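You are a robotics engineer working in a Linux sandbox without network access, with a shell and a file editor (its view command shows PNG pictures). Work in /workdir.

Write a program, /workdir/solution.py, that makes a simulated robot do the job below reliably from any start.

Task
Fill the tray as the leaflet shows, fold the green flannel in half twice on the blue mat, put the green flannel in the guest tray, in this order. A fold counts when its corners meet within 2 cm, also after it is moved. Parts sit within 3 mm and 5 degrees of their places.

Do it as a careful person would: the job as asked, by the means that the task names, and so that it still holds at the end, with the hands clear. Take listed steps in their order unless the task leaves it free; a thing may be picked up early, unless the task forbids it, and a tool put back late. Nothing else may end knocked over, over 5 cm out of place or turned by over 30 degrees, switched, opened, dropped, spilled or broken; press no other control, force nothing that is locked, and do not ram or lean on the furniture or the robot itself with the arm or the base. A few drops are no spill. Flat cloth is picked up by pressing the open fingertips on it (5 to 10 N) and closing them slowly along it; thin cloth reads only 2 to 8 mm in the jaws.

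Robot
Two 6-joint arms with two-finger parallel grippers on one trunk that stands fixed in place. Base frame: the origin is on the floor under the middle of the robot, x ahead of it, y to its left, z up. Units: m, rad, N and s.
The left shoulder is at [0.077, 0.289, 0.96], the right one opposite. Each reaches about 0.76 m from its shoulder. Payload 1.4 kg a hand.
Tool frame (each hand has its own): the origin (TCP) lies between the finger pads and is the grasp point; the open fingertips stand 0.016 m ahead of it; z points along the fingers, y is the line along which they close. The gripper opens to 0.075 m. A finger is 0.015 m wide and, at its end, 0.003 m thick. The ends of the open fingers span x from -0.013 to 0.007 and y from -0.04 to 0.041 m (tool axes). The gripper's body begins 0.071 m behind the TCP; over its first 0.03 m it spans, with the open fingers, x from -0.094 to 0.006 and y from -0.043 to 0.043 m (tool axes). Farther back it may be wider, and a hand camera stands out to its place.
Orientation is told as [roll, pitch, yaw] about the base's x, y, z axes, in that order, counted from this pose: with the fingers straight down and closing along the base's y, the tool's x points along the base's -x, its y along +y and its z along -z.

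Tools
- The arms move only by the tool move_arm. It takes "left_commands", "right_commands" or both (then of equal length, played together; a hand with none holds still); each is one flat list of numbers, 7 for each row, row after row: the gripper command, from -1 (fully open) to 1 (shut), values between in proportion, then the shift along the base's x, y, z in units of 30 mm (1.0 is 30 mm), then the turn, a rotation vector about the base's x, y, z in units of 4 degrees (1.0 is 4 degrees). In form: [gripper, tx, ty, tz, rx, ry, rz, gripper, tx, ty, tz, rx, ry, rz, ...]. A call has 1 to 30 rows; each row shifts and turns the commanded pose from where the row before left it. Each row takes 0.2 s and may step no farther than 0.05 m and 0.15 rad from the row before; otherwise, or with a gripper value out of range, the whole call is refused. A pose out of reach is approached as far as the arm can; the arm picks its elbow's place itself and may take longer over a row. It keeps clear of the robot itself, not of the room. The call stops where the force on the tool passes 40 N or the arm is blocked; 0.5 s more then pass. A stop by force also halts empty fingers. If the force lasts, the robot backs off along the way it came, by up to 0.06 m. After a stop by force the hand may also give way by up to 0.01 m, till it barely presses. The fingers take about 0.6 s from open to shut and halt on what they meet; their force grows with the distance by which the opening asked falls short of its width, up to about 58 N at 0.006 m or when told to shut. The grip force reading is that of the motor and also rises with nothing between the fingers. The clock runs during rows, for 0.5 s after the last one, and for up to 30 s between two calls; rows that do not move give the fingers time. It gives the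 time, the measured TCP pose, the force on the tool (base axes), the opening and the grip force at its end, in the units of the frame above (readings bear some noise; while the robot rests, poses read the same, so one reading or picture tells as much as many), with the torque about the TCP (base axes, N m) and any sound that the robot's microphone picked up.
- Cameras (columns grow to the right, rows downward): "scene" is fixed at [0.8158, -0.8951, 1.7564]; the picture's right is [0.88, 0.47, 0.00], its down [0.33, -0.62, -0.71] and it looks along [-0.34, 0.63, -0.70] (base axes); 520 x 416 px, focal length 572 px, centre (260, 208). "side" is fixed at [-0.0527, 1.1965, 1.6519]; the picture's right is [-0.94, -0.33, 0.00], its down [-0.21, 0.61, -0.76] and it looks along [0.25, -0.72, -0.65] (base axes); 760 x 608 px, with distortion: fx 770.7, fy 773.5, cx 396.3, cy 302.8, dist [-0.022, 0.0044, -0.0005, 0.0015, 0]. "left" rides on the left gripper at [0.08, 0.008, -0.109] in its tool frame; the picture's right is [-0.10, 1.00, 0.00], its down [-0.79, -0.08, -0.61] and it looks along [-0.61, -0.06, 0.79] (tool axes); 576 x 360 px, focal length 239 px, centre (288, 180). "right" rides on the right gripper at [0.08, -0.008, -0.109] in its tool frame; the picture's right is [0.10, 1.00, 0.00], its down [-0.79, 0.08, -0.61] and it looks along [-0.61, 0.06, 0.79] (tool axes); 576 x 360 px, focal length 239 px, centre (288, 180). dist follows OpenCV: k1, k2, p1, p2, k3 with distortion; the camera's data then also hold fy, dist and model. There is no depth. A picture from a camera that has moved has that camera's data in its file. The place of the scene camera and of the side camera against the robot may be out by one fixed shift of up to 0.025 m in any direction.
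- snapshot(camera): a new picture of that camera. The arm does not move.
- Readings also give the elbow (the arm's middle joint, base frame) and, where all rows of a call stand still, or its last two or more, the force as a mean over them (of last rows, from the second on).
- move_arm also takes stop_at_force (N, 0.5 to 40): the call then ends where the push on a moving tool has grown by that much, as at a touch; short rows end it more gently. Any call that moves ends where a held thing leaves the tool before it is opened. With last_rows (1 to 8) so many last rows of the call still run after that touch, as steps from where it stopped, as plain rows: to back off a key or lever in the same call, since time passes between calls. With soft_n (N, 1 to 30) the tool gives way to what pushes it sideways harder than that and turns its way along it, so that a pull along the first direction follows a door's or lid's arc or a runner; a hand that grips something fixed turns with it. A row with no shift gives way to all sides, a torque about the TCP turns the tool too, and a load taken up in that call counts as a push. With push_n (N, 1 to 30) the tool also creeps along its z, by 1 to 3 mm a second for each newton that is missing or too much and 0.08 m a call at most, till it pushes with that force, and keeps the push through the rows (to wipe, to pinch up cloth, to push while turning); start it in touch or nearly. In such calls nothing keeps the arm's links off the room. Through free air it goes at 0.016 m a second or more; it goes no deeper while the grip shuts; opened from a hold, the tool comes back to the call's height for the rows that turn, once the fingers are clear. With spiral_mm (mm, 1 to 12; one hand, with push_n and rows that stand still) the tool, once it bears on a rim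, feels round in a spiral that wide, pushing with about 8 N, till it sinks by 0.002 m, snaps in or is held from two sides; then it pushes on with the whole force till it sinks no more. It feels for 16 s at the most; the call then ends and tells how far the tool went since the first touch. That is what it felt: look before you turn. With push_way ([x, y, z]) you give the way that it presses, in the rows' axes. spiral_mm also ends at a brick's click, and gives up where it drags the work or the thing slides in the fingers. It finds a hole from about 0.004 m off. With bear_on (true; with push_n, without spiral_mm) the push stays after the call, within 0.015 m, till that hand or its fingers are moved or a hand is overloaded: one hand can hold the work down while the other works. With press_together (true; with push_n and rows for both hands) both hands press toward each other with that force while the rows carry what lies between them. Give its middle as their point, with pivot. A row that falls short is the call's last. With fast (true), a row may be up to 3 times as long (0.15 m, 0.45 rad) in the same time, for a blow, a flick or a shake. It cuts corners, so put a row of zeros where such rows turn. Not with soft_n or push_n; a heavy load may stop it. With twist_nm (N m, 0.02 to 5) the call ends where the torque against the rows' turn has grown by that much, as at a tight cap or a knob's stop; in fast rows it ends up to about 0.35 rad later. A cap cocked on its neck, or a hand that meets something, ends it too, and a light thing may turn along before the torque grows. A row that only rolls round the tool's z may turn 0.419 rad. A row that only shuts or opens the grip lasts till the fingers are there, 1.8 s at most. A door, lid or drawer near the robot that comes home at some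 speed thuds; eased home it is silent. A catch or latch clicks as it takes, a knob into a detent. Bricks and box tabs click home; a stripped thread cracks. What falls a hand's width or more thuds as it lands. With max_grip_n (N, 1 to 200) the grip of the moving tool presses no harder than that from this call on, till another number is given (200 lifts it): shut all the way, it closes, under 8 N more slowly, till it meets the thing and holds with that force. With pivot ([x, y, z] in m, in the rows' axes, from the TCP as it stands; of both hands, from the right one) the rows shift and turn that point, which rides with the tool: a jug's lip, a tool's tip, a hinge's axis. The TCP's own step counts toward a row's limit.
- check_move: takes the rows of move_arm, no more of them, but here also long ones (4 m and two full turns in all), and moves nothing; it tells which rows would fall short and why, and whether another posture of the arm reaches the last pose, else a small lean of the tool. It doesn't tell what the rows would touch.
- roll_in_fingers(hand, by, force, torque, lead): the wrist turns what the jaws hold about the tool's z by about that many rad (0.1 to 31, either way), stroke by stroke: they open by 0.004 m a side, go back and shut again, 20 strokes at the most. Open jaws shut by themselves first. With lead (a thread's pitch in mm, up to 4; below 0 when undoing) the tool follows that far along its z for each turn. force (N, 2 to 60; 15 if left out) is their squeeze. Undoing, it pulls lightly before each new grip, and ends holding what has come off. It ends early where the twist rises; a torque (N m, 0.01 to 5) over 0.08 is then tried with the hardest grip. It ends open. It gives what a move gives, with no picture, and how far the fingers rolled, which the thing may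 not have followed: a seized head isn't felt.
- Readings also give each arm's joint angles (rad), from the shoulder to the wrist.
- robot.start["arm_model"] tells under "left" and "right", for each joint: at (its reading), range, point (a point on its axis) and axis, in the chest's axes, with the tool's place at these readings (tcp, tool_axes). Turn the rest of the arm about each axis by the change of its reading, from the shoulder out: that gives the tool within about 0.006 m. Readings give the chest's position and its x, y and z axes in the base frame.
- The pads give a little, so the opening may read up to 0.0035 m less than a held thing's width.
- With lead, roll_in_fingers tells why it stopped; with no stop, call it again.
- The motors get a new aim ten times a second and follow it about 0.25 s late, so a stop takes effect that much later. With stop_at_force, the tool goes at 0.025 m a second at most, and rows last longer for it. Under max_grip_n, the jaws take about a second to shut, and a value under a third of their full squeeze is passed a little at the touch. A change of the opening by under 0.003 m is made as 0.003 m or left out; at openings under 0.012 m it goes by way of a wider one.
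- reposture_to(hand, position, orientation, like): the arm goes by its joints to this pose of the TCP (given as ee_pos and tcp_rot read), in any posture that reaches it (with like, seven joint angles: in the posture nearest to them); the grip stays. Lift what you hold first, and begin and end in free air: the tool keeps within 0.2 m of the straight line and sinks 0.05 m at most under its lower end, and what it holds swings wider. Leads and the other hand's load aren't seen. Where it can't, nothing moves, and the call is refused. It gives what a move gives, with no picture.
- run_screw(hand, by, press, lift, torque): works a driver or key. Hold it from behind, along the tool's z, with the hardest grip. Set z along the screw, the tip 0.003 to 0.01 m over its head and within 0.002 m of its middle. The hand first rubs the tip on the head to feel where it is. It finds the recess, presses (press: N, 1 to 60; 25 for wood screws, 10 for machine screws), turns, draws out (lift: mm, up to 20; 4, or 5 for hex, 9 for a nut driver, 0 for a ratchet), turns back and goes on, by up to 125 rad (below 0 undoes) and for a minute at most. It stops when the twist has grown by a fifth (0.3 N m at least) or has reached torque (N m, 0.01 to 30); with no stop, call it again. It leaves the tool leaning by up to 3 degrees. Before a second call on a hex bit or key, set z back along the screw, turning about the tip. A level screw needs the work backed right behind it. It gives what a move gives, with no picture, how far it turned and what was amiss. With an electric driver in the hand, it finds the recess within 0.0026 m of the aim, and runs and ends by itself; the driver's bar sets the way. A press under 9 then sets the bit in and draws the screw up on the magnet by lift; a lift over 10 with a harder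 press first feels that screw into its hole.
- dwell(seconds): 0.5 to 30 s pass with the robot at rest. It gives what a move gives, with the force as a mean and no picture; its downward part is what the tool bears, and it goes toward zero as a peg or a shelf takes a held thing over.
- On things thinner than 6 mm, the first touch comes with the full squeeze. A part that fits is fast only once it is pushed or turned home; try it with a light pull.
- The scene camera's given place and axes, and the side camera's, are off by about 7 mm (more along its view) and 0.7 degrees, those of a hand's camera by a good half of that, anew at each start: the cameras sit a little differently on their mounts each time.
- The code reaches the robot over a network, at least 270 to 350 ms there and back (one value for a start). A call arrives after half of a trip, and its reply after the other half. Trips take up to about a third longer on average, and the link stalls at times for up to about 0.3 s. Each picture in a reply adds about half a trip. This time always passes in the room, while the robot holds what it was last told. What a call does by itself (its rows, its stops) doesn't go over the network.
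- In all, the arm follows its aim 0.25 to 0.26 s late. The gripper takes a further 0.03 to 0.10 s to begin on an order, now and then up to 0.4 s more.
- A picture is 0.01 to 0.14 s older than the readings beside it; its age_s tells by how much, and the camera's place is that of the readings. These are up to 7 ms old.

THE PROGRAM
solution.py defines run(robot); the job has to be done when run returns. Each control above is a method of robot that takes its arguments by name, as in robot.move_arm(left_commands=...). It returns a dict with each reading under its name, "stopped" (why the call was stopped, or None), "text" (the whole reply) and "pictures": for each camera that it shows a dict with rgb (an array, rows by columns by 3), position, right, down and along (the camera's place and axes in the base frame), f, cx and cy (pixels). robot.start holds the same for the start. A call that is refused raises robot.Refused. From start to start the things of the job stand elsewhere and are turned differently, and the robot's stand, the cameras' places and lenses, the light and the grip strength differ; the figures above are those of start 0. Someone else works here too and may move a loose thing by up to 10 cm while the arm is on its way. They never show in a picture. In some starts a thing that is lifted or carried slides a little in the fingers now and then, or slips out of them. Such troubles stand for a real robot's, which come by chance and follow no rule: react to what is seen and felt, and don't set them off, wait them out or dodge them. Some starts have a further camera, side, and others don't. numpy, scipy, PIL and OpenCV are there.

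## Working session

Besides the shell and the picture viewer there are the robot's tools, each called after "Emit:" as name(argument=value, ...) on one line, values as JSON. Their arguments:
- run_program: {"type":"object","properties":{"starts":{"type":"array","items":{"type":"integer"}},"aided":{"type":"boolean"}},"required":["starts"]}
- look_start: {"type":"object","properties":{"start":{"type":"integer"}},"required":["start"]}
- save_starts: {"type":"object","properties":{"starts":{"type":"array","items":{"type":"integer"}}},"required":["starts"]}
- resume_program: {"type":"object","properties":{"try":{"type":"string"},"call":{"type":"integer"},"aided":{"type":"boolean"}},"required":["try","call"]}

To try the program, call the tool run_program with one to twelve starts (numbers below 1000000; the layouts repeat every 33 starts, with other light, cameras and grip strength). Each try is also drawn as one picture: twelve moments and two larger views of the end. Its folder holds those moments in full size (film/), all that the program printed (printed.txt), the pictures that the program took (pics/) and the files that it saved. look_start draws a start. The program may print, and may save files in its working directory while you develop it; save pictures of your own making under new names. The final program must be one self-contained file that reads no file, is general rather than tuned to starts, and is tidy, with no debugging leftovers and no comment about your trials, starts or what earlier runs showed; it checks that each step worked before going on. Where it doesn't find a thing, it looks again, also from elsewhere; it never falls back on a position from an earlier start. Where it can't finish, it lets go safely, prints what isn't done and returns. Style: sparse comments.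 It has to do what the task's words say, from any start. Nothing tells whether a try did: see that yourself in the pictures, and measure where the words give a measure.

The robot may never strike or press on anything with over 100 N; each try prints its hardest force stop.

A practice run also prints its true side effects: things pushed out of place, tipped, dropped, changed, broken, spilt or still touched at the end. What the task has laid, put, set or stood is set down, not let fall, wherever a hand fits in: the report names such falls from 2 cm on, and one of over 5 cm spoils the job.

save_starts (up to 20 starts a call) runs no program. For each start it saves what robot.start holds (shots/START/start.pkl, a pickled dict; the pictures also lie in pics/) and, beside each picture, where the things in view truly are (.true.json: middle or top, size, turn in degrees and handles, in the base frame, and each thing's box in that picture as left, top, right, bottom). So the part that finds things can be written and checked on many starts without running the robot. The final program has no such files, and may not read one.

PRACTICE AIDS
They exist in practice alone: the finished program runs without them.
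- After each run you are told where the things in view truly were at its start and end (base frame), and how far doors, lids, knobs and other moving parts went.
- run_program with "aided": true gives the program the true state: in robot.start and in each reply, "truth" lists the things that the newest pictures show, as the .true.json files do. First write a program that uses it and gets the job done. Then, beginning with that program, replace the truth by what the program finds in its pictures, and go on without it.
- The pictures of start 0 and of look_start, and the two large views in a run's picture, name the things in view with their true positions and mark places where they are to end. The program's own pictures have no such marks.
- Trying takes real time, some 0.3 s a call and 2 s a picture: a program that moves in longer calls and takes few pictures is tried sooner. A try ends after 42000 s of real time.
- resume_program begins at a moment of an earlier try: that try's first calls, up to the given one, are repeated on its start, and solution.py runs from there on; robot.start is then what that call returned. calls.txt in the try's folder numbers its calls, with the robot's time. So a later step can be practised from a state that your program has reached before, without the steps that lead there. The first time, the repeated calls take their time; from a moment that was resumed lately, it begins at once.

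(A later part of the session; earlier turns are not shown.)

```bash
cd /workdir && cat src/cloth.py
```

```text
# ---------------------------------------------------------------- handling the flannel

ACROSS = np.pi / 2
AHEAD, LEFT = np.array([1.0, 0.0]), np.array([0.0, 1.0])
TRAIL_WAY = towards(0.9)
LEAST_LEAN = {'left': 0.0, 'right': 0.35}
SLIDE = 0.007
# What the shut jaws read at the least on a ridge of two layers, and of three.
TWO_LAYERS, THREE_LAYERS = 0.0071, 0.0098
# The packet, trailed by a point off its middle, lands turned by this much.
SKEW = -0.14
MEET = 0.02


def off_the_plate(pose):
    """The pose, tipped about its fingertips till its camera keeps clear of the robot's base plate."""
    for tilt in np.arange(0, 0.31, 0.02):
        tipped = tip_pose(tip_of(pose), ry(tilt) @ pose[1])
        if robot_distance(carry(tipped, [0.085, 0, -0.117])) > 0.047:
            break
    return tipped


def sides_of(quad):
    return norm(np.roll(quad, -1, 0) - quad)


class Flannel:
    def __init__(self, rig):
        self.rig = rig
        self.left, self.right = rig.arms['left'], rig.arms['right']
        self.mat_corner = rig.world.mat[:2] - MAT_HALF
        self.station = self.choose_station()
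        self.folds = 0
        self.loose = None
        self.tried = []
        self.tuck = np.zeros(2)
        self.chances = {'mat': 0.0, 'bay': 0.0}

    def choose_station(self):
        """Where the near right corner is to lie: well on the mat, yet within the right arm's reach."""
        for share in np.linspace(1, 0, 11):
            roomy = np.maximum(self.mat_corner + [0.06, 0.052], [0.295, 0.15])
            tight = np.maximum(self.mat_corner + [0.02, 0.012], [0.295, 0.1])
            spot = tight + share * (roomy - tight)
            if self.pinch_pose(self.right, spot + 0.03, ACROSS, most=0.62):
                break
        return spot

    def floor(self, xy):
        return float(floor_at(xy, self.rig.world.tray))

    def level(self, xy, heading):
        """Whether a pinch there stays on the table or on the floor of the bay."""
        spots = xy + np.array(list(itertools.product((-0.01, 0.01), np.linspace(-0.032, 0.032, 9)))) @ rz(heading)[:2, :2].T
        floors = floor_at(spots, self.rig.world.tray)
        return floors.min() == floors.max() < TABLE + TRAY_HIGH and spots[:, 0].min() > self.mat_corner[0] - 0.02

    def pinch_pose(self, arm, xy, heading, top=0.005, most=0.77, roll=0.0, width=0.06):
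        if not self.level(xy, heading):
            return None
        tip = at(xy - SLIDE * towards(heading) * (arm is self.right), self.floor(xy) + top)
        pose = arm.leaning(off_the_plate(tip_pose(tip, rz(heading) @ rx(-roll) @ DOWN)), heading, most, 0.06, LEAST_LEAN[arm.hand])
        if not pose or not arm.reaches(shifted(pose, 0.03 * UP), 0.02) or robot_distance(carry(pose, [0.085, 0, -0.117])) < 0.045:
            return None
        alone = arm is self.right and not self.holds(self.left)
        return pose if self.rig.clearance(arm, [arm.joints_for(shifted(pose, 0.006 * UP))], width, floor=0, alone=alone) > 0.003 else None

    def pinch_along(self, arm, xy, way, top=0.005, stray=1.5):
        """A pose that closes as nearly along that way as the arm can, or None."""
        for off in sorted(np.linspace(-stray, stray, 17), key=abs):
            for heading in sorted(wrap(bearing(way) + off + np.array([ACROSS, -ACROSS])), key=lambda h: abs(wrap(h - 1.0))):
                pose = self.pinch_pose(arm, xy, heading, top)
                if pose:
                    return pose
        return None

    def hold(self, arm, tip, heading, toward=None):
        for back in np.arange(0, 1, 0.05) * np.sign(heading - facing(arm.hand, tip)):
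            pose = arm.leaning(off_the_plate(tip_pose(tip, tool_rot(heading - back, 0))), toward, least=LEAST_LEAN[arm.hand])
            if pose:
                return pose
        raise Trouble(f'the {arm.hand} arm cannot hold the flannel there')

    def rolled(self, arm, tip, heading, roll, more_lean=0.0):
        """A pose that tilts the pinched ridge about its own length."""
        for lean in np.arange(LEAST_LEAN[arm.hand] + more_lean, 1.2, 0.025):
            pose = tip_pose(tip, rz(heading) @ rx(-roll) @ ry(-lean) @ DOWN)
            if arm.reaches(pose, 0.04):
                return pose
        raise Trouble(f'the {arm.hand} arm cannot hold the flannel there')

    def has_room(self, arm, poses, opening=None, margin=0.002):
        return self.rig.clearance(arm, list(map(arm.joints_for, poses)), opening, TABLE - 0.008 - margin, alone=True) > margin

    def glide(self, paths, pace, **options):
        for arm, poses in paths.items():
            if not self.has_room(arm, poses):
                raise Trouble(f'the {arm.hand} hand has no room')
        return self.rig.follow({arm.hand: poses for arm, poses in paths.items()}, pace, **options)

    def back_off(self, paths, pace):
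        """Draw the open fingers out along these paths, a little higher or less far where room is short, then rise."""
        def roomy(arm, pose):
            return next((p for p in (shifted(pose, z * UP) for z in np.arange(0, 0.017, 0.004)) if self.has_room(arm, [p])), None)

        paths = {arm: [roomy(arm, pose) for pose in poses] + [None] for arm, poses in paths.items()}
        count = min([pose is None for pose in poses].index(True) for poses in paths.values())
        if count:
            self.glide({arm: poses[:count] for arm, poses in paths.items()}, pace)
        self.rise(*paths)

    @staticmethod
    def holds(arm):
        return arm.grip > 0.99 and 0.0007 < arm.opening < 0.035

    def check_hold(self, *arms):
        if not all(map(self.holds, arms)):
            raise Trouble('the flannel is not in the fingers')

    def hover(self, arm, pose, width):
        if pose is None:
            raise Trouble(f'the {arm.hand} hand cannot pinch the flannel where it lies')
        if arm is self.right:
            self.make_way()
        if not self.rig.travel(arm, arm.leaning(shifted(pose, 0.07 * UP)) or pose, opening=width):
            raise Trouble(f'the {arm.hand} hand was stopped on its way')

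    def pinch(self, poses, force=7.0, shift=np.zeros(3)):
        """From hovering, press the open fingertips on the cloth and close them slowly."""
        rig = self.rig
        if not rig.follow({arm.hand: [shifted(pose, 0.03 * UP), shifted(pose, 0.014 * UP)] for arm, pose in poses.items()}, 0.02):
            raise Trouble('the fingers were stopped above the flannel')
        presses = {arm: 0.7 * at(pose[0] - arm.pose[0], 0) - (0.003 + force * arm.give(pose)) * UP for arm, pose in poses.items()}
        rig.follow({arm.hand: [shifted(pose, presses[arm])] for arm, pose in poses.items()}, 0.01, rest=1)
        if not self.jaws(poses, 0, 10, shift):
            self.jaws(poses, 0, 1)
        rig.follow({arm.hand: [shifted(pose, shift + 0.012 * UP)] for arm, pose in poses.items()}, 0.02)
        self.check_hold(*poses)

    def take(self, arm, pose, width=0.058, **options):
        self.hover(arm, pose, width)
        self.pinch({arm: pose}, **options)

    def jaws(self, arms, width, rows, shift=np.zeros(3)):
        return self.rig.send({arm.hand: [shifted(arm.aim, shift * (k + 1) / rows) for k in range(rows)] for arm in arms},
                             {arm.hand: 1 - 2 * np.linspace(arm.opening, width, rows + 1)[1:].clip(0, JAW) / JAW for arm in arms})

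    def move(self, tips, headings=None, pace=0.03, toward=None, **options):
        """Take the fingertips through these points, leaning as little as they may; headings are those at the end."""
        chains = {arm: np.array([tip_of(arm.aimed())] + list(points)) for arm, points in tips.items()}
        counts = np.maximum(1, np.ceil(np.max([norm(np.diff(c, axis=0)) for c in chains.values()], 0) / 0.03)).astype(int)
        paths = {}
        for arm, points in chains.items():
            R = arm.aimed()[1]
            upright = turn(cross(R[:, 2], -UP) * np.arccos(min(-R[2, 2], 1)) / max(norm(R[:2, 2]), 1e-9)) @ R
            first = bearing(-upright[:, 0])
            steps = [a + (b - a) * (k + 1) / n for a, b, n in zip(points, points[1:], counts) for k in range(n)]
            turns = np.linspace(first, (headings or {}).get(arm, first), len(steps) + 1)[1:]
            off = turn_vec(R @ self.hold(arm, points[0], first, toward)[1].T)
            paths[arm] = []
            for k, (tip, heading) in enumerate(zip(steps, turns)):
                pose = self.hold(arm, tip, heading, toward)
                eased = tip_pose(tip, turn(off * max(0, 1 - (k + 1) / 4)) @ pose[1])
                paths[arm].append(eased if arm.reaches(eased, 0.01) else pose)
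        return self.glide(paths, pace, **options)

    def carry(self, tips, *arguments, **options):
        arrived = self.move(tips, *arguments, **options)
        self.check_hold(*tips)
        if not arrived:
            raise Trouble('the hands were stopped with the flannel')

    def let_go(self, *arms, width=0.05):
        self.jaws(arms, width, 4)
        self.rise(*arms)

    def rise(self, *arms):
        self.rig.follow({arm.hand: [arm.leaning(shifted(arm.aimed(), 0.07 * UP), margin=0.0) or arm.aimed()] for arm in arms}, 0.025)

    def overlook(self, y, ahead=0.0, heading=ACROSS):
        for more in np.arange(0, 0.2, 0.04):
            with contextlib.suppress(Trouble):
                pose = self.hold(self.left, [max(self.mat_corner[0] + 0.08 + ahead, 0.3), y + more, TABLE + 0.26], heading)
                if self.rig.clearance(self.left, [self.left.joints_for(pose)], JAW) > 0.015:
                    return self.rig.travel(self.left, pose, opening=JAW)
        return False

    def make_way(self):
        """Take the empty left hand out of the right one's part of the mat."""
        if not self.holds(self.left) and tip_of(self.left.aimed())[1] < self.station[1] + 0.24:
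            self.overlook(self.station[1] + 0.3)

    def survey(self, height=0.005, rows=(0.25, 0.11), more=False):
        """The flannel's outline; with more, it is looked at from further places if part of it is out of sight."""
        def from_above(*place):
            self.overlook(*place)
            return self.rig.look(self.left)

        views = [from_above(self.station[1] + y) for y in rows] + [from_above(self.station[1] + rows[-1], -0.04, 0.0)]
        outline = Outline(self.rig.world, views, height)
        for y, ahead in ((0.0, 0.06), (0.4, 0.06), (-0.15, 0.0)):
            if more and (not outline.found or outline.hidden.mean() > 0.03):
                views.append(from_above(self.mat_corner[1] + y, ahead))
                outline = Outline(self.rig.world, views, height)
        if not outline.found:
            raise Trouble('the flannel is not to be seen')
        return outline

    def both(self, path, span, headings=None, origin=None, **options):
        """Carry both hands side by side; the path gives how far ahead of the station and how high."""
        x, y = self.station + [0, 0.03] if origin is None else origin
        self.carry({arm: [[x + ahead, y + aside, TABLE + z] for ahead, z in path]
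                    for arm, aside in ((self.right, 0), (self.left, span))}, headings, **options)

    # ---- spreading

    def pick(self, corners, top_layer=False, most=JAW):
        """Pinch the first of these places that the left hand gets hold of; of too many layers, the top one."""
        left, misses = self.left, 0
        for corner in corners:
            rim = self.pinch_along(left, corner.tip + (0.022 if corner.square else 0.016) * corner.inward, corner.inward)
            inner = self.pinch_along(left, corner.tip + 0.052 * corner.inward, corner.inward, 0.002 + 0.006 * 2 ** self.folds, 0.8)
            tries = [(rim, most if inner else JAW, {}), (inner, JAW, dict(force=5.0, shift=0.012 * UP)), (rim, JAW, dict(force=9.0))]
            for pose, widest, options in tries[top_layer:] if inner or not top_layer else []:
                if pose is None:
                    continue
                self.hover(left, pose, 0.058)
                with contextlib.suppress(Trouble):
                    self.pinch({left: pose}, **options)
                note('picked top' if pose is inner else 'picked', self, corner.tip - self.station, corner.square)
                if self.holds(left) and left.opening < widest:
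                    return
                misses += not self.holds(left)
                self.let_go(left, width=0.058)
            if misses > 3:
                break
        raise Trouble('the left hand gets no hold of the flannel')

    def lay_tail(self, start):
        """Let the flannel hang from the left hand, set its lowest part down there and draw it out."""
        left = self.left
        tip = tip_of(left.aimed())
        way = towards(np.arccos(min((self.rig.world.mat[0] + 0.155 - start[0]) / 0.39, TRAIL_WAY[0])))
        path = [at(start + along * way, TABLE + z) for along, z in ((0.0, 0.43), (0.01, 0.385), (0.36, 0.06), (0.39, 0.025))]
        self.carry({left: [tip + 0.08 * UP, at((tip + path[0]) / 2, TABLE + 0.38), path[0]]}, {left: bearing(way) - ACROSS}, pace=0.04, rest=2)
        self.folds, self.loose = 0, None
        self.carry({left: path[1:]})

    def see_tail(self):
        """The places to pinch at the end of what the left hand has drawn out, the outermost first."""
        views, grips = [], []
        for along in (0.05, 0.15):
            with contextlib.suppress(Trouble):
                views.append(self.rig.inspect(self.right, at(self.station + along * TRAIL_WAY, TABLE), 0.28))
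            outline = Outline(self.rig.world, views, near=self.station)
            if outline.found:
                end = Corner(outline, (outline.points @ TRAIL_WAY).argmin())
                grips = [c for c in outline.grips(lambda spot: -spot @ TRAIL_WAY) if (c.tip - end.tip) @ TRAIL_WAY < 0.025] or [end]
                if end.seen:
                    break
        if not grips:
            raise Trouble('the flannel is not to be seen')
        return grips

    def take_tail(self, outline):
        """Trail the flannel by one end after another, till the right hand can take a single corner at the other end."""
        left, right = self.left, self.right

        def merit(spot):
            if self.loose is not None:
                return -2 * norm(spot - self.loose)
            return norm(spot - outline.centre) - 0.1 * sum(norm(spot - other) < 0.05 for other in self.tried[-3:])

        grips = outline.grips(merit)
        self.tried += [c.tip for c in grips[:1]]
        for attempt in range(5):
            self.pick(grips, self.folds > 0, TWO_LAYERS if attempt % 2 else THREE_LAYERS)
            start = self.station
            for _ in range(3):
                self.lay_tail(start)
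                grips = self.see_tail()
                tail = grips[0]
                long = norm(tip_of(left.pose)[:2] - tail.tip) > 0.33 - 0.01 * attempt
                pose = tail.seen and self.pinch_along(right, tail.tip + 0.022 * tail.inward, tail.inward)
                note('kite', self, norm(tip_of(left.pose)[:2] - tail.tip), tail.tip - self.station, tail.square, bool(pose))
< truncated lines 289-400 >
...ers])
        if None in corners or abs(norm(corners[0].tip - corners[1].tip) - SHEET) > 0.015:
            return None
        return np.array([c.tip for c in corners])

    def fold_once(self, corners):
        """Lift the near edge, lay the far half down first, and bring the held corners back onto the others."""
        self.take_near_corners(corners)
        arms, span = (self.right, self.left), SHEET - 0.028
        origin = np.array([max(self.mat_corner[0] + 0.035, 0.316), self.station[1] + 0.025])
        self.both([(0.08, 0.12)], span, dict.fromkeys(arms, ACROSS), origin)
        nearest, skewed = max(self.mat_corner[0] + 0.005, 0.31), 0
        while True:
            self.lay(span, 0.285, origin)
            for path in ([(0.17, 0.11), (0.1, 0.095)], [(0.135, 0.1)]):
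                self.both(path, span, None, origin, pace=0.025)
                below = self.laid_corners(origin + [[0.015, -0.015], [0.015, span + 0.014]], 0.07)
                if below is not None:
                    break
            if below is None or abs(below[0, 0] - below[1, 0]) > 0.05:
                skewed += 1
            elif below[0, 0] < nearest:
                origin = origin + (nearest - below[0, 0] + 0.012) * AHEAD
                skewed += 0.4
            else:
                break
            if skewed >= 2:
                raise Trouble('the lower half does not lie flat')
        along = unit(below[1] - below[0])
        ahead = -left_of(along)
        deeper = 0.4 * np.clip(below[:, 0] - origin[0] - 0.012, -0.02, 0.025)
        spots = below + np.outer([0.023, 0.038] + deeper, ahead) + np.outer([0.001, -0.012], along)
        sags = np.zeros((2, 3))

        def paths(*path):
            return {arm: [self.rolled(arm, at(spot + more * ahead, TABLE + z) - sag, bearing(along), 0.55) for more, z in path]
                    for arm, spot, sag in zip(arms, spots, sags)}

        self.glide(paths((0.02, 0.055), (0.012, 0.04)), 0.015)
        sags = np.array([tip_of(arm.pose) - tip_of(arm.aimed()) for arm in arms]).clip(-0.008, 0.008)
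        self.glide(paths((0, 0.02)), 0.015)
        self.check_hold(*arms)
        note('down', self, [tip_of(arm.pose) - at(spot, TABLE) for arm, spot in zip(arms, spots)], sags)
        self.folds, self.loose = 1, below[1]
        self.jaws(arms, 0.022, 4)
        self.back_off(paths((-0.022, 0.025), (-0.035, 0.028), (-0.04, 0.046)), 0.015)

    def fold_again(self, quad):
        """Turn the strip's left end over onto its right end."""
        left, rig = self.left, self.rig
        ahead = unit(quad[1] - quad[0] + quad[2] - quad[3])
        along = unit(quad[0] - quad[3])
        heading = bearing(left_of(along))
        spot, scoop = quad[3] + 0.07 * unit(quad[2] - quad[3]) + 0.026 * along, at(0.032 * along, 0)
        for again in (True, False):
            self.take(left, self.pinch_pose(left, spot, heading, roll=0.2, width=0.072), 0.072, shift=scoop)
            note('end taken', self)
            if left.opening > TWO_LAYERS - 0.0004 or not again:
                break
            self.jaws([left], 0.072, 6, -scoop)
            self.rise(left)

        def poses(origin, path, eased=0.0, lean=0.0):
            return [self.rolled(left, at(origin + y * along, TABLE + z), heading, eased - roll, lean) for y, z, roll in path]

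        self.glide({left: poses(spot, ((0.032, 0.025, 0), (0.042, 0.065, 0.2), (0.08, 0.1, 0.5)))}, 0.02)
        self.check_hold(left)
        view = rig.inspect(self.right, at(quad[0] + 0.03 * ahead, TABLE), 0.25)
        rig.park(self.right)
        corner = self.follow_corner(view, quad[0], -along, ahead)
        draws = layer_corners([view], corner, unit(ahead - along), TABLE, 1)
        self.tuck = 0.85 * np.median((draws[:, -1] - draws[:, 0])[:, :2] @ ahead) * ahead
        note('still corner', self, corner, corner - quad[0], self.tuck)
        end = corner + (0.063 + min(norm(self.tuck) / 2, 0.01)) * left_of(along) - 0.036 * along
        # The wrist hangs over the tray here: the hand leans more or rolls less till it clears the parts.
        for eased, lean in sorted(itertools.product(np.arange(0, 0.41, 0.08), np.arange(0, 0.41, 0.1)), key=lambda pair: pair[0] + 1.5 * pair[1] ** 2):
            down = poses(end, ((-0.107, 0.115, 0.8), (-0.052, 0.095, 1.0), (-0.012, 0.06, 1.05), (0, 0.036, 1.05)), eased, lean)
            away = poses(end, ((0.028, 0.036, 0.95), (0.045, 0.04 + 0.015 * eased, 0.9), (0.062, 0.045 + 0.03 * eased, 0.85), (0.07, 0.11, 0.5)), eased, lean)
            if self.has_room(left, down + away, 0.035, 0.007):
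                break
        self.glide({left: down}, 0.018)
        self.check_hold(left)
        note('down2', self, tip_of(left.pose) - at(end, TABLE), eased, lean)
        self.folds, self.loose = 2, corner
        self.jaws([left], 0.035, 4)
        self.back_off({left: away}, 0.012)

    def follow_corner(self, view, corner, along, ahead):
        """Where the two edges that met near this corner meet now."""
        outline = Outline(self.rig.world, [view], 0.008, near=corner)
        points = outline.points - corner if outline.found else np.zeros((0, 2))
        u, v = points @ along, points @ ahead
        ends, sides = u[(u < 0.04) & (v > 0.015) & (v < 0.06)], v[(v < 0.03) & (u > 0.03) & (u < 0.08)]
        if min(len(ends), len(sides)) < 10:
            raise Trouble('the strip has shifted')
        return corner + np.median(ends) * along + np.median(sides) * ahead

    def lay_out(self, afresh):
        """The two near corners of the flannel once it lies open; with afresh, it is spread even if it seems to."""
        outline, handed = self.survey(0.005 + 0.005 * self.folds, more=True), False
        while self.rig.time_left > 0:
            ends = None if afresh or self.folds else outline.near_edge()
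            note('SURVEY', self, ends and [c.tip - self.station for c in ends], outline.area / SHEET ** 2)
            if ends and self.corner_pinch(self.right, ends[0]):
                return ends
            if ends and not handed:
                self.hand_over(ends[0])
                outline, handed = self.survey(more=True), True
            else:
                outline, afresh, handed = self.spread(outline), False, False
                if self.loose is None and not outline.near_edge():
                    outline = self.survey(more=True)
        raise Trouble('the flannel does not come to lie open')

    def fold_twice(self, afresh):
        self.chances = {'mat': 0.0, 'bay': 0.0}
        self.fold_once(self.lay_out(afresh))
        self.rig.park(self.right)
        quad = self.survey(0.008).quad()
        note('strip', self, quad - self.station)
        if np.abs(sides_of(quad) - SHEET * np.array([0.5, 1, 0.5, 1])).max() > 0.035:
            raise Trouble('the first fold is askew')
        self.fold_again(quad)
        return self.find_packet(quad[0] + 0.08)

    # ---- moving the folded flannel

    def in_bay(self, xy):
        return self.floor(xy) > TABLE

    def find_packet(self, centre):
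        """Its corners, counterclockwise from the one where the flannel's four corners lie."""
        outline = self.survey(self.floor(centre) - TABLE + 0.014, (centre[1] - self.station[1] - 0.05,))
        quad = np.roll(outline.quad(), self.in_bay(centre), 0)
        self.loose = quad[0]
        if np.abs(sides_of(quad) - SHEET / 2 - 0.005).max() > 0.04:
            raise Trouble('the flannel is not folded square')
        return quad

    def move_packet(self, quad, to_bay):
        """Lift the packet by the edge beside its loose corners, and trail it onto the mat or into the bay."""
        left, tray = self.left, self.rig.world.tray
        if to_bay:
            centre, yaw = carry(flat_pose(tray), at(BAY + [0.002, -0.005], 0))[:2], tray[2] - ACROSS - SKEW
        else:
            centre, yaw = np.maximum(self.station + [0.1, 0.12], [0.4, 0]), -SKEW
        ahead = unit(quad[1] - quad[0] + quad[2] - quad[3])
        rim, heading = quad[0] + 0.045 * unit(quad[3] - quad[0]), bearing(left_of(ahead))
        for spare, roll in ((0.0115, 0.2), (0.008, 0.15), (0.005, 0.1)):
            width = JAW - 0.0115 + spare
            spot = rim + (width / 2 - spare) * ahead
            pose = self.pinch_pose(left, spot, heading, 0.011, roll=roll, width=width)
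            if pose:
                break
        self.take(left, pose, width, force=8.0, shift=at((width / 2 - 0.0075) * ahead, 0))
        note('packet taken', self, spare)
        lift = [at(spot + x * ahead, self.floor(spot) + z) for x, z in ((0.03, 0.045), (0.06, 0.12), (0.08, 0.19))]
        path = ((0.094, 0.19), (0.094, 0.135), (0.051, 0.115), (0.001, 0.065), (-0.014, 0.04), (-0.024, 0.052))
        points = carry((at(centre, self.floor(centre)), rz(yaw)), [(x, -0.033, z) for x, z in path])
        self.tuck, self.chances['bay'] = np.zeros(2), 0.0
        self.carry({left: lift}, pace=0.02)
        if to_bay != self.in_bay(spot):
            clear_of_parts = [min(lift[-1][0], points[0, 0]), max(lift[-1][1], points[0, 1]), TABLE + 0.2]
            self.carry({left: [clear_of_parts]}, {left: min(heading, yaw + ACROSS)}, pace=0.025)
        self.carry({left: points[:1]}, {left: yaw + ACROSS}, pace=0.025, rest=2)
        note('over bay', self)
        self.loose = centre + 0.11 * towards(yaw - 0.75 * np.pi)
        self.carry({left: points[1:]}, pace=0.015)
        self.let_go(left, width=0.06)
        self.rig.world.tray_may_move(0.001)
        return self.find_packet(centre)

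    # ---- checking

    def peek(self, arm, target, heading, tilt):
        """A close look from that side, as slanting as the arm allows up to that tilt; None if there is none."""
        for slant, distance in itertools.product(np.arange(tilt, max(tilt - 0.5, 0) - 0.01, -0.15), (0.17, 0.2, 0.24)):
            ray = at(np.sin(slant) * towards(heading), -np.cos(slant))
            for lean, swerve in itertools.product(np.arange(0, 1.1, 0.1), (0, 0.5, -0.5, 1.0, -1.0)):
                z = tool_rot(facing(arm.hand, target) + swerve, lean)[:, 2]
                if not 0.15 < np.arccos(z @ ray) < 0.9:
                    continue
                x = -unit(ray - (ray @ z) * z)
                R = np.column_stack([x, cross(z, x), z])
                pose = target - distance * ray - R @ [0.08, 0.008 * SIDE[arm.hand], -0.109], R
                if arm.reaches(pose, 0.05) and tip_of(pose)[2] > TABLE + 0.065 and self.rig.clearance(arm, [arm.joints_for(pose)], JAW) > 0.022:
                    with contextlib.suppress(Trouble):
                        if self.rig.travel(arm, pose, JAW):
                            return self.rig.look(arm)
        return None

    def judge(self, quad):
        """The widest gap between the loose corners and the chance that they meet, from close looks from above and both sides."""
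        inward, floor = unit(quad[2] - quad[0]), self.floor(quad.mean(0))
        angles, views = [(0, 0.15), (0.7, 0.9), (0, 0.9), (-0.7, 0.9)], []
        for arm in (self.left, self.right) if floor > TABLE else (self.right, self.left):
            if arm is self.right:
                self.make_way()
            views += filter(None, [self.peek(arm, at(quad[0], floor + 0.012), bearing(inward) + off, tilt) for off, tilt in angles])
            if arm is self.right:
                self.rig.park(arm)
            if len(views) > 2:
                break
        if len(views) < 2:
            raise Trouble('the corners cannot be seen')
        draws = layer_corners(views[-4:], quad[0], inward, floor, 2)
        # Where a wave has drawn a lower corner out of sight, the stack is too thin there, or a side too short.
        (bottom, second, third, _), short = draws.mean(0), SHEET / 2 - sides_of(quad).min()
        stacked = norm(second - bottom) > 0.003 and norm(third - bottom) > 0.0105 and bottom[2] < floor + 0.0053
        plain, full = stacked and (short < 0.0025 or floor == TABLE), short < 0.006
        # The second layer's corner may be hidden too; it was in sight before the second fold.
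        spots = np.concatenate([draws[..., :2], draws[:, :1, :2] + self.tuck], 1)
        gaps = norm(spots[:, :, None] - spots[:, None]).max((1, 2))
        note('judged', self, quad, views, spots, '%s d%.1f z%.1f s%.0f' % ('plain' if plain and full else 'DOUBT', norm(second - bottom) * 1e3, (bottom[2] - floor) * 1e3, sides_of(quad).min() * 1e3))
        return np.median(gaps), (gaps < MEET).mean() * min(1.0 if plain else 0.8, 1.0 if full else 0.5)

    def fits_bay(self, quad):
        return np.abs(carry(invert(flat_pose(self.rig.world.tray)), np.c_[quad, np.zeros(4)])[:, :2] - BAY).max() < BAY_HALF + 0.008

    def neaten(self, quad):
        """Lift and lay the packet again while its corners nearly meet; gives it, and whether they were seen to meet."""
        in_bay = self.in_bay(quad.mean(0))
        for limit in (0.021, -1) if in_bay else (0.035, 0.023, 0.022, -1):
            widest, chance = self.judge(quad)
            if in_bay:
                chance = self.chances['bay'] = chance * self.fits_bay(quad)
            else:
                before = self.chances['mat']
                chance = self.chances['mat'] = max(chance, before + 0.7 * chance * (1 - before))
            # The less time there is to fold it anew, the less sure it has to be.
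            met = chance >= (0.9 if in_bay else 0.8) * (1 - np.exp(-max(self.rig.time_left - 500, 0) / 1200))
            if met or widest > limit:
                return quad, met
            quad = self.move_packet(quad, in_bay)

    def stow(self, quad):
        """Get the corners to meet on the mat, then in the bay; if they will not, the packet is left on the mat."""
        if not self.in_bay(quad.mean(0)):
            quad, met = self.neaten(quad)
            if not met:
                return False
            with contextlib.suppress(Trouble):
                self.rig.find_tray()
            self.rig.park(self.right)
            quad = self.move_packet(quad, True)
        quad, met = self.neaten(quad)
        if not met:
            self.chances['mat'] = 0.0
            self.move_packet(quad, False)
        return met

    def fold_and_stow(self):
        troubles = 0
        while self.rig.time_left > 0 and troubles < 25:
            try:
                if troubles == 1 and self.folds == 2:
                    quad = self.find_packet(self.survey(0.014, more=True).centre)
                else:
                    quad, troubles = self.fold_twice(troubles % 3 == 2), 0
                if self.stow(quad):
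                    return True
                troubles = 0
            except Exception as trouble:
                print(f'Flannel: {trouble}; trying again.')
                note('TROUBLE', self, trouble)
                troubles += 1
                with contextlib.suppress(Trouble):
                    self.recover()
        return False
```

```bash
cd /workdir && cat src/fill.py
```

```text
# ---------------------------------------------------------------- filling the tray

ABOVE_PARTS = TABLE + 0.085
# Where to look for parts: the hand, the place relative to the tray, the hand's spin.
LOOKOUTS = (('right', (-0.14, -0.19), 0), ('right', (-0.15, -0.33), 0), ('right', (-0.02, -0.23), 0), ('right', (0.06, -0.2), 1),
            ('right', (0.06, -0.25), -1), ('right', (0.21, -0.2), 0))
ELSEWHERE = (('right', (-0.16, -0.27), 1), ('right', (-0.16, -0.27), -1), ('right', (0.02, -0.34), 0), ('right', (0.2, -0.32), 0),
             ('right', (0.1, -0.12), 0), ('right', (-0.08, -0.05), 0), ('left', (-0.1, -0.05), 0), ('left', (0.08, -0.05), 0),
             ('left', (0.2, 0.06), 0), ('left', (-0.05, 0.18), 0))


class Filler:
    def __init__(self, rig):
        self.rig = rig
        self.tray = Fixtures(rig.world)
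        self.parts = kit(self.tray)

    # ---- finding

    def screens(self, part):
        return [self.tray] + [thing for thing in self.rig.things if thing is not part]

    def set_down(self, part, pose):
        on_tray = floor_at(pose[0][:2], self.rig.world.tray) > TABLE
        part.put(pose, self.tray if on_tray else None)
        if part not in self.rig.things:
            self.rig.things.append(part)

    def accept(self, part, fit):
        self.set_down(part, fit.pose)
        part.yaw_doubt = np.hypot(np.sqrt(fit.spread[5, 5]), 0.005)

    def forget(self, part):
        part.base, part.seated = None, False
        self.rig.things = [thing for thing in self.rig.things if thing is not part]

    def refit(self, part, views, shift=0.003, least=FOUND):
        """Follow a resting part over a short way; None if it is out of sight."""
        fit = Fit(part.shape, part.pose, views, resting_doubt(part.shape, part.pose, shift, part.yaw_doubt), self.screens(part))
        note('refit', self, part, fit)
        if fit.merit > least:
            self.accept(part, fit)
        return bool(fit.merit > least) if fit.seen > 0.4 or fit.merit > least else None

    def examine(self, target, first=None, count=2):
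        """Close views of a place from several sides."""
        rig, views = self.rig, []
        for arm in sorted(rig.arms.values(), key=lambda arm: (arm is not first, norm(target - arm_base(arm.hand)))):
            for side in (1, -1):
                for swerve, distance in itertools.product((0.8, 0.55, 0.3, 0.1), (0.19, 0.23, 0.28, 0.34)):
                    with contextlib.suppress(Trouble):
                        views.append(rig.inspect(arm, target, distance, (0.1, 0.85), (side * swerve,)))
                        break
            rig.park(arm)
            if len(views) >= count:
                break
        return views

    def survey(self, lookouts=LOOKOUTS):
        """Find the parts that are not yet in their places."""
        rig, views = self.rig, []
        for hand, places in itertools.groupby(lookouts, key=lambda lookout: lookout[0]):
            for _, offset, spin in places:
                with contextlib.suppress(Trouble):
                    views.append(rig.inspect(rig.arms[hand], carry(self.tray.pose, at(offset, 0.02)), 0.31, spin=spin))
            rig.park(rig.arms[hand])
        loose = sorted((part for part in self.parts if not part.seated), key=lambda part: part.shape in (POT, TUBE, LID))
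        for part in loose:
            if part in rig.things and self.refit(part, views) is False:
                self.forget(part)
        for search in (self.glance_for, self.search_for):
            for part in loose:
                if part not in rig.things:
                    search(part, views, self.free_spots(part, 0.12 if lookouts is LOOKOUTS else 0.27))

    def free_spots(self, part, leftmost):
        """Where the part may be; among the tray's recesses, which look like the lid, only once it has been lifted."""
        rig = self.rig
        xy = rig.world.tray[:2] + np.mgrid[-0.27:0.33:0.003, -0.42:leftmost:0.003].reshape(2, -1).T
        spots = np.c_[xy, floor_at(xy, rig.world.tray)]
        rooms = [thing.distance(spots + 0.005 * UP) - 0.005 for thing in rig.things]
        rooms.append(leaflet_distance(spots, rig.world.tray) + (-0.01 if part.shape is POT else 0.02))  # both are white
        return spots[(np.min(rooms, 0) > 0) & (part.lifted | (spots[:, 2] < TABLE + TRAY_HIGH))]

    def glance_for(self, part, views, spots):
        fit = first_sure(standing_fits(part.shape, views, spots, self.screens(part)))
        note('found', self, part, fit)
        if fit.merit > SURE:
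            self.accept(part, fit)

    def search_for(self, part, views, spots):
        """Look for a part in any attitude, and take a closer look at what seems to be it."""
        shape, screens = part.shape, self.screens(part)
        seats = [shifted(part.seat, rise * UP) for rise in (0, 0.007)] if part.host is self.tray or part.host.seated else []
        for closer in range(3):
            by_seat = (Fit(shape, seat, views, free_doubt(shape, seat, 0.005, 0.2), screens, (9, 7, 5, 4, 3, 3)) for seat in seats)
            fit = first_sure(itertools.chain(standing_fits(shape, views, spots, screens), by_seat, fallen_fits(shape, views, spots, screens)))
            if fit.merit < SURE:
                others = (shifted(fit.pose, rise * UP) for rise in (0, -0.012, 0.012))
                fit = first_sure(itertools.chain([fit], (Fit(shape, p, views, free_doubt(shape, p, 0.008, 0.2), screens, (9, 7, 5, 4, 3, 3)) for p in others)))
            note('searched', self, part, fit)
            if closer and fit.merit > FOUND:
                alike = shape in (POT, CANDLE) and has_fallen(fit.pose)
                return self.accept(part, right_way_round(shape, fit, views, screens) if alike else fit)
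            if closer == 2 or fit.merit < 0.08:
                return None
            views = views + self.examine(carry(fit.pose, shape.middle))

    # ---- moving

    def steer(self, arm, offset, goal):
        """Move the aim by what a frame on the tool misses of its goal, never far from the hand; gives what it misses then."""
        miss = gap(goal, compose(arm.pose, offset))
        step = np.where(np.abs(miss) > [0.004, 0.004, 0.004, 0.03, 0.03, 0.03], 1.0, 0.8) * miss
        aim = compose(nudged(compose(arm.aimed(), offset), step), invert(offset))
        lead = aim[0] - arm.pose[0]
        aim = shifted(aim, np.clip(lead, [-0.014, -0.014, -0.022], [0.014, 0.014, 0.03]) - lead)
        if not self.rig.line(arm, aim, pace=0.012, rest=1):
            raise Trouble(f'the {arm.hand} hand was stopped')
        return gap(goal, compose(arm.pose, offset))

    def aloft(self, arm, tool, least, opening=None):
        """The lowest pose over this one from which the hand can travel."""
        best = (-1.0, None)
        for rise in np.arange(least, least + 0.16, 0.015):
            pose = arm.leaning(shifted(tool, rise * UP), most=0.3, margin=0.02)
            if pose:
                room = self.rig.clearance(arm, [arm.joints_for(pose)], opening)
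                best = max(best, (room, pose), key=lambda pair: pair[0])
                if room > 0.018:
                    break
        if best[1] is None:
            raise Trouble(f'the {arm.hand} arm has no room to rise')
        return best[1]

    def rise(self, arm, least=0.02):
        tool = arm.pose
        self.rig.line(arm, shifted(tool, least * UP), self.aloft(arm, tool, least + 0.01), pace=0.018)

    def close_in(self, part, move):
        """Bring the open fingers down around the part, watching it all the way."""
        rig, arm = self.rig, move.arm
        twin, offset = compose(invert(part.pose), move.start), invert(move.hold)
        closing = move.start[1] @ move.hold[1][:, 1]
        upward = unit(UP - closing * closing[2])

        def goal(rise):
            return shifted(compose(part.pose, twin), rise * upward)

        rig.travel(arm, self.aloft(arm, compose(move.start, move.hold), 0.05, move.grip.wide), move.grip.wide)
        view = rig.look(arm)
        moved = [other for other in self.parts if other in rig.things and not other.seated and self.refit(other, [view], 0.002, FOLLOWED) is False]
        if moved and part.alarms < 2:
            part.alarms += 1
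            raise Trouble(f'the {moved[0].name} has been moved')
        over = part.top - carry(move.start, move.grip.point)[2] + 0.02
        rig.line(arm, compose(goal(over + 0.012), move.hold), pace=0.02)
        for rises in ((over,), (over / 2, 0.006)):
            for rise in rises:
                self.steer(arm, offset, goal(rise))
            if self.refit(part, [rig.look(arm)], 0.0011, FOLLOWED) is False:
                raise Trouble(f'the {part.name} has been moved')
        for _ in range(7):
            miss = self.steer(arm, offset, goal(0))
            note('close in', self, part, miss)
            if norm(miss[:2]) < 0.0013 and abs(miss[2]) < 0.0012:
                break
        if norm(miss[:3]) > 0.005:
            raise Trouble(f'the fingers do not get around the {part.name}')
        return compose(part.pose, twin)

    def take(self, part, move):
        rig, arm, shape = self.rig, move.arm, part.shape
        move.start = start = self.close_in(part, move)
        part.lifted = True
        rig.jaws(arm, 0, max_grip_n=part.squeeze)
        rig.send({arm.hand: [arm.aim] * 2})
        note('shut', self, part, arm.opening - move.grip.width)
        if not max(move.grip.width - 0.007, 0.0003) < arm.opening < move.grip.width + 0.004:
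            raise Trouble(f'the {part.name} is not in the fingers')
        view = rig.look(arm)
        pad, closing = carry(start, move.grip.point), arm.pose[1][:, 1]
        spin = rz(gap(arm.pose, compose(start, move.hold))[5] * (has_fallen(start) or not shape.is_round))
        guess = pad + closing * (closing @ (arm.pose[0] - pad)) + spin @ (start[0] - pad), spin @ start[1]
        fit = Fit(shape, guess, [view], resting_doubt(shape, guess, 0.0006, 0.015), self.screens(part), (4, 3, 2, 2))
        note('gripped', self, part, fit)
        part.put(fit.pose if fit.merit > FOLLOWED else guess, arm)
        rig.lowest = TABLE
        self.note_load(part, arm)
        self.rise(arm, 0.02 + part.sunk * (norm(start[0] - part.seat[0]) < 0.02 if part.host is self.tray else 0))
        self.watch_hold(part, move)

    def note_load(self, part, arm):
        outline = carry(part.local, np.vstack([part.shape.points[::5], part.shape.points[::5] * [1, 1, 0.5]]))
        arm.load = np.c_[outline, np.zeros(len(outline))]

    def holds(self, move):
        return move.arm.grip > 0.99 and move.arm.opening > min(move.grip.width / 10, 0.002)

    def watch_hold(self, part, move):
        """See how the part sits in the fingers: as before, swivelled, or slid."""
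        arm, shape = move.arm, part.shape
        if not self.holds(move):
            raise Trouble(f'the {part.name} has slipped out of the fingers')
        view, screens = self.rig.look(arm), self.screens(part)
        if view.tray_met is not None and view.tray_met < 0.15:
            self.rig.world.tray_may_move(0.012)
            view = self.rig.look(arm)
        pad, closing = carry(arm.pose, PAD * UP), arm.pose[1][:, 1]
        level, sag = unit(cross(closing, UP)), 0.04 if move.grip.width < 0.006 else 0.008

        def fitted(guess, slide, pivot, rock):
            twists = [np.r_[way, 0, 0, 0] for way in (slide * UP, 0.4 * slide * level, 0.0003 * closing)]
            twists += [np.r_[cross(way, guess[0] - pad), way] for way in (pivot * closing, rock * level, 0.006 * UP)]
            return Fit(shape, guess, [view], np.transpose(twists) @ twists, screens, (9, 6, 4, 3, 2, 2)[3 * (pivot < 0.01):])

        fits = [fitted(part.pose, *doubts) for doubts in ((0.0003, 0.006, 0.006), (0.0004, 0.06, sag), (0.005, 0.08, sag))]
        if max(fit.met for fit in fits) < 0.35:
            swung = [(pad + turn(a * closing) @ (part.pose[0] - pad), turn(a * closing) @ part.pose[1]) for a in np.arange(-0.6, 0.61, 0.05)]
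            slides = np.array([a * level - b * UP for a in np.arange(-0.008, 0.0081, 0.001) for b in np.arange(0, 0.03, 0.001)])
            fits.append(fitted(best_of(shape, [view], swung, slides, screens)[0], 0.002, 0.03, sag))
        fit = fits[np.argmax([fit.met - handicap for fit, handicap in zip(fits, (0, 0.1, 0.2, 0.3))])]
        note('held', self, part, fit, fits)
        if fit.merit > FOLLOWED:
            part.put(fit.pose, arm)
            self.note_load(part, arm)

    def lower(self, part, move):
        """Bring the held part down into its place; true if it got there. Fingers stay above the rim of a pot or dish."""
        rig, arm = self.rig, move.arm
        twin, sunk = compose(invert(part.seat), move.goal) if move.seats else None, part.sunk * move.seats
        closing = move.goal[1] @ move.hold[1][:, 1]
        ways = np.array([cross(closing, UP), closing])

        def goal(rise, aside=0):
            return shifted(compose(part.seat, twin) if move.seats else move.goal, rise * UP + aside - move.grip.slip @ ways)

        def to(rise, aside=0):
            return self.steer(arm, part.local, goal(rise, aside))

        def settle(rises, aside=0):
            for rise in rises:
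                miss = to(rise, aside)
                note('over', self, part, rise, miss)
                if rise <= rises[-1] + 0.001 and norm(miss[:2]) < 0.0006 and abs(miss[2]) < 0.003:
                    break

        rig.travel(arm, self.aloft(arm, compose(goal(0), invert(part.local)), sunk + 0.035), pace=0.025)
        self.watch_hold(part, move)
        for aside in 0.002 * np.array([(0, 0), (1, 0), (-1, 0), (0, 1), (0, -1)]) @ ways:
            rig.line(arm, compose(goal(sunk + 0.028), invert(part.local)), pace=0.018)
            for rise in (0.02, 0.013):
                to(sunk + rise)
            self.watch_hold(part, move)
            fingers = moved_balls(compose(goal(0), invert(part.local)), hand_balls(arm.hand, JAW))
            short = max(0.0, goal(sunk)[0][2] - fingers[:, 2].min() + 0.0025) * (move.seats and part.host is not self.tray)
            settle(sunk + np.array([0.008, 0.005, 0.003, 0.002, 0.002, 0.002]), aside)
            for rise in np.r_[np.arange(sunk - 0.003, short + 0.002, -0.006), [short] * 4]:
                miss = to(rise, aside)
                lag = (arm.pose[0] - arm.aimed()[0])[2]
                note('in', self, part, rise, miss, lag)
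                if lag > 0.017 or rise == short and miss[2] > -0.0007:
                    break
            if short and lag < 0.017:
                settle([short] * 6)
            if rise - miss[2] < max(short + 0.003, sunk - 0.005) or not move.seats:
                return True
            rig.line(arm, shifted(arm.pose, (sunk + 0.015) * UP), pace=0.018)
        return False

    def release(self, part, move):
        rig, arm = self.rig, move.arm
        note('letting go', self, part, gap(part.pose, move.goal))
        lag = (arm.pose[0] - arm.aimed()[0])[2]
        if lag > 0.01:
            rig.line(arm, shifted(arm.aimed(), (lag - 0.007) * UP))
        rig.jaws(arm, arm.opening + move.grip.play + 0.001, 3)
        rig.send({arm.hand: [arm.aim] * 2})
        arm.load = np.zeros((0, 4))
        self.set_down(part, move.rest)
        part.yaw_doubt += 0.03
        rig.world.tray_may_move(0.0007)
        rig.lowest = ABOVE_PARTS
        self.rise(arm, max(part.top - arm.pose[0][2] + 0.025, 0.02))

    def check(self, part, views):
        """See whether the part sits in its place."""
        shape, screens = part.shape, self.screens(part)
        seat = min(part.copies(part.seat), key=lambda pose: norm(gap(pose, part.pose)))
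        free = Fit(shape, seat, views, free_doubt(shape, seat, 0.004, 0.12), screens, (9, 6, 4, 3, 2, 2))
        upright = nudged(seat, gap(free.pose, seat) * [1, 1, 0, 0, 0, 1])
        home = max((Fit(shape, pose, views, resting_doubt(shape, pose, 0.002, 0.2), screens) for pose in (seat, upright)), key=lambda fit: fit.met)
        fit = free if free.met > home.met + 0.1 else home
        off = gap(fit.pose, seat)
        note('check', self, part, fit, off, [home, free])
        if fit.merit < FOLLOWED:
            self.forget(part)
            return
        self.accept(part, fit)
        aside, patience = norm(off[:2]) / 0.003, 1
        if shape is SOAP:
            # Nothing centres the soap: it has to suit both the dish and the dish's recess.
            aside, patience = norm(off[:2] + np.outer((-1, 1), gap(part.host.pose, part.host.seat)[:2])).max() / 0.0021, 3
        leeway = (3 if shape is CANDLE else 1) * (1 + 0.15 * max(part.placings - patience, 0))
        errors = aside, off[2] / 0.0028, tilt_of(fit.pose) / 0.06, off[5] / 0.05 * (not shape.is_round)
        part.seated = np.abs(errors).max() < leeway
        if part.seated:
            self.set_down(part, between(seat, nudged(seat, gap(home.pose, seat) * [1, 1, 0, 0, 0, 1]), 0.5))

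    def put_back(self, part, move):
        """After a mishap: set down what is still held, and get the hand out of the way."""
        rig, arm = self.rig, move.arm
        if part.base is arm and self.holds(move):
            move.goal, move.rest, move.seats = move.start, move.start, False
            with contextlib.suppress(Trouble):
                self.lower(part, move)
                self.release(part, move)
        if part.base is arm and self.holds(move):
            below = carry(part.pose, part.shape.points)
            drop = (below[:, 2] - floor_at(below[:, :2], rig.world.tray)).min()
            rig.line(arm, shifted(arm.pose, -drop * UP), pace=0.01, stop_at_force=12)
        if arm.grip > 0.99:
            rig.jaws(arm, min(arm.opening + 0.014, JAW), 3)
        if part.base is arm:
            self.forget(part)
        arm.load, rig.lowest = np.zeros((0, 4)), ABOVE_PARTS
        self.rise(arm)
        rig.park(arm)

    def shift(self, part, move):
        """Carry out one lift; true if it went as planned."""
        try:
            self.take(part, move)
            if not self.lower(part, move):
                raise Trouble(f'the {part.name} does not go in')
            self.release(part, move)
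        except Trouble as trouble:
            note('trouble', self, part, trouble)
            self.put_back(part, move)
            self.rig.find_tray()
            self.survey()
            return False
        part.placings += move.seats
        if not move.seats:
            self.rig.park(move.arm)
        return True

    def seat(self, part):
        """Get one part into its place, whatever has become of it on the way."""
        rig, wary, arm = self.rig, True, None
        for _ in range(14):
            for lookouts in (LOOKOUTS, ELSEWHERE, LOOKOUTS + ELSEWHERE):
                if part not in rig.things:
                    self.survey(lookouts)
            if part not in rig.things:
                return
            middle = carry(part.pose, part.shape.middle)
            if norm(part.pose[0] - part.seat[0]) < 0.012:
                self.check(part, self.examine(middle, arm, 2 if part.shape.is_round else 3))
            elif not part.shape.is_round:
                part.yaw_doubt = 0.1
                if self.refit(part, self.examine(middle, None, 3 if part.shape is TUBE else 2)) is False:
                    self.forget(part)
            if part.seated:
                return
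            if part not in rig.things:
                continue
            fallen = has_fallen(part.pose)
            move = Planner(rig, part).first_move(wary)
            note('plan', self, part, move)
            if move is None:
                if not self.make_room(part):
                    return
            elif self.shift(part, move):
                wary, arm = fallen or move.seats, move.arm
            else:
                wary = True

    def make_room(self, part):
        """Take the nearest loose neighbour to the bay."""
        loose = [thing for thing in self.rig.things if thing is not part and not thing.seated and thing.base is None]
        for other in sorted(loose, key=lambda thing: norm(thing.pose[0] - part.pose[0]))[:3]:
            move = Planner(self.rig, other).to_stop(other.pose)
            if move and norm(other.pose[0] - part.pose[0]) < 0.15:
                self.shift(other, move)
                return True
        return False

    def review(self):
        """Look once more at all that has been seated and is not covered."""
        views = [view for y in (0.04, -0.04) for view in self.examine(carry(self.tray.pose, at((0.11, y), 0.05)))]
        for part in self.parts:
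            if part.seated and part.shape not in (CANDLE, POT, DISH):
                fit = Fit(part.shape, part.pose, views, resting_doubt(part.shape, part.pose, 0.002, 0.05), self.screens(part))
                note('review', self, part, fit, gap(fit.pose, part.seat))
                if fit.seen > 0.4 and (fit.merit < FOLLOWED or norm(gap(fit.pose, part.pose)[:2]) > 0.003):
                    part.seated = False

    def fill(self):
        """Seat the parts in the leaflet's order; of its first four, those behind the tray go first."""
        self.rig.lowest, self.rig.heap = ABOVE_PARTS, 0.05
        for part in self.parts:
            if not part.seated:
                self.forget(part)
        self.survey()
        behind = [part for part in self.parts[:4] if part in self.rig.things and carry(invert(self.tray.pose), part.pose[0])[1] > -0.14]
        for round_ in range(2):
            if round_:
                self.review()
            for part in behind + [part for part in self.parts if part not in behind]:
                if not part.seated:
                    note('next', self, part)
                    self.seat(part)
                if not round_ and not part.seated and (part not in self.rig.things or norm(part.pose[0] - part.seat[0]) > 0.012):
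                    raise Trouble(f'the {part.name} could not be put in its place')
```

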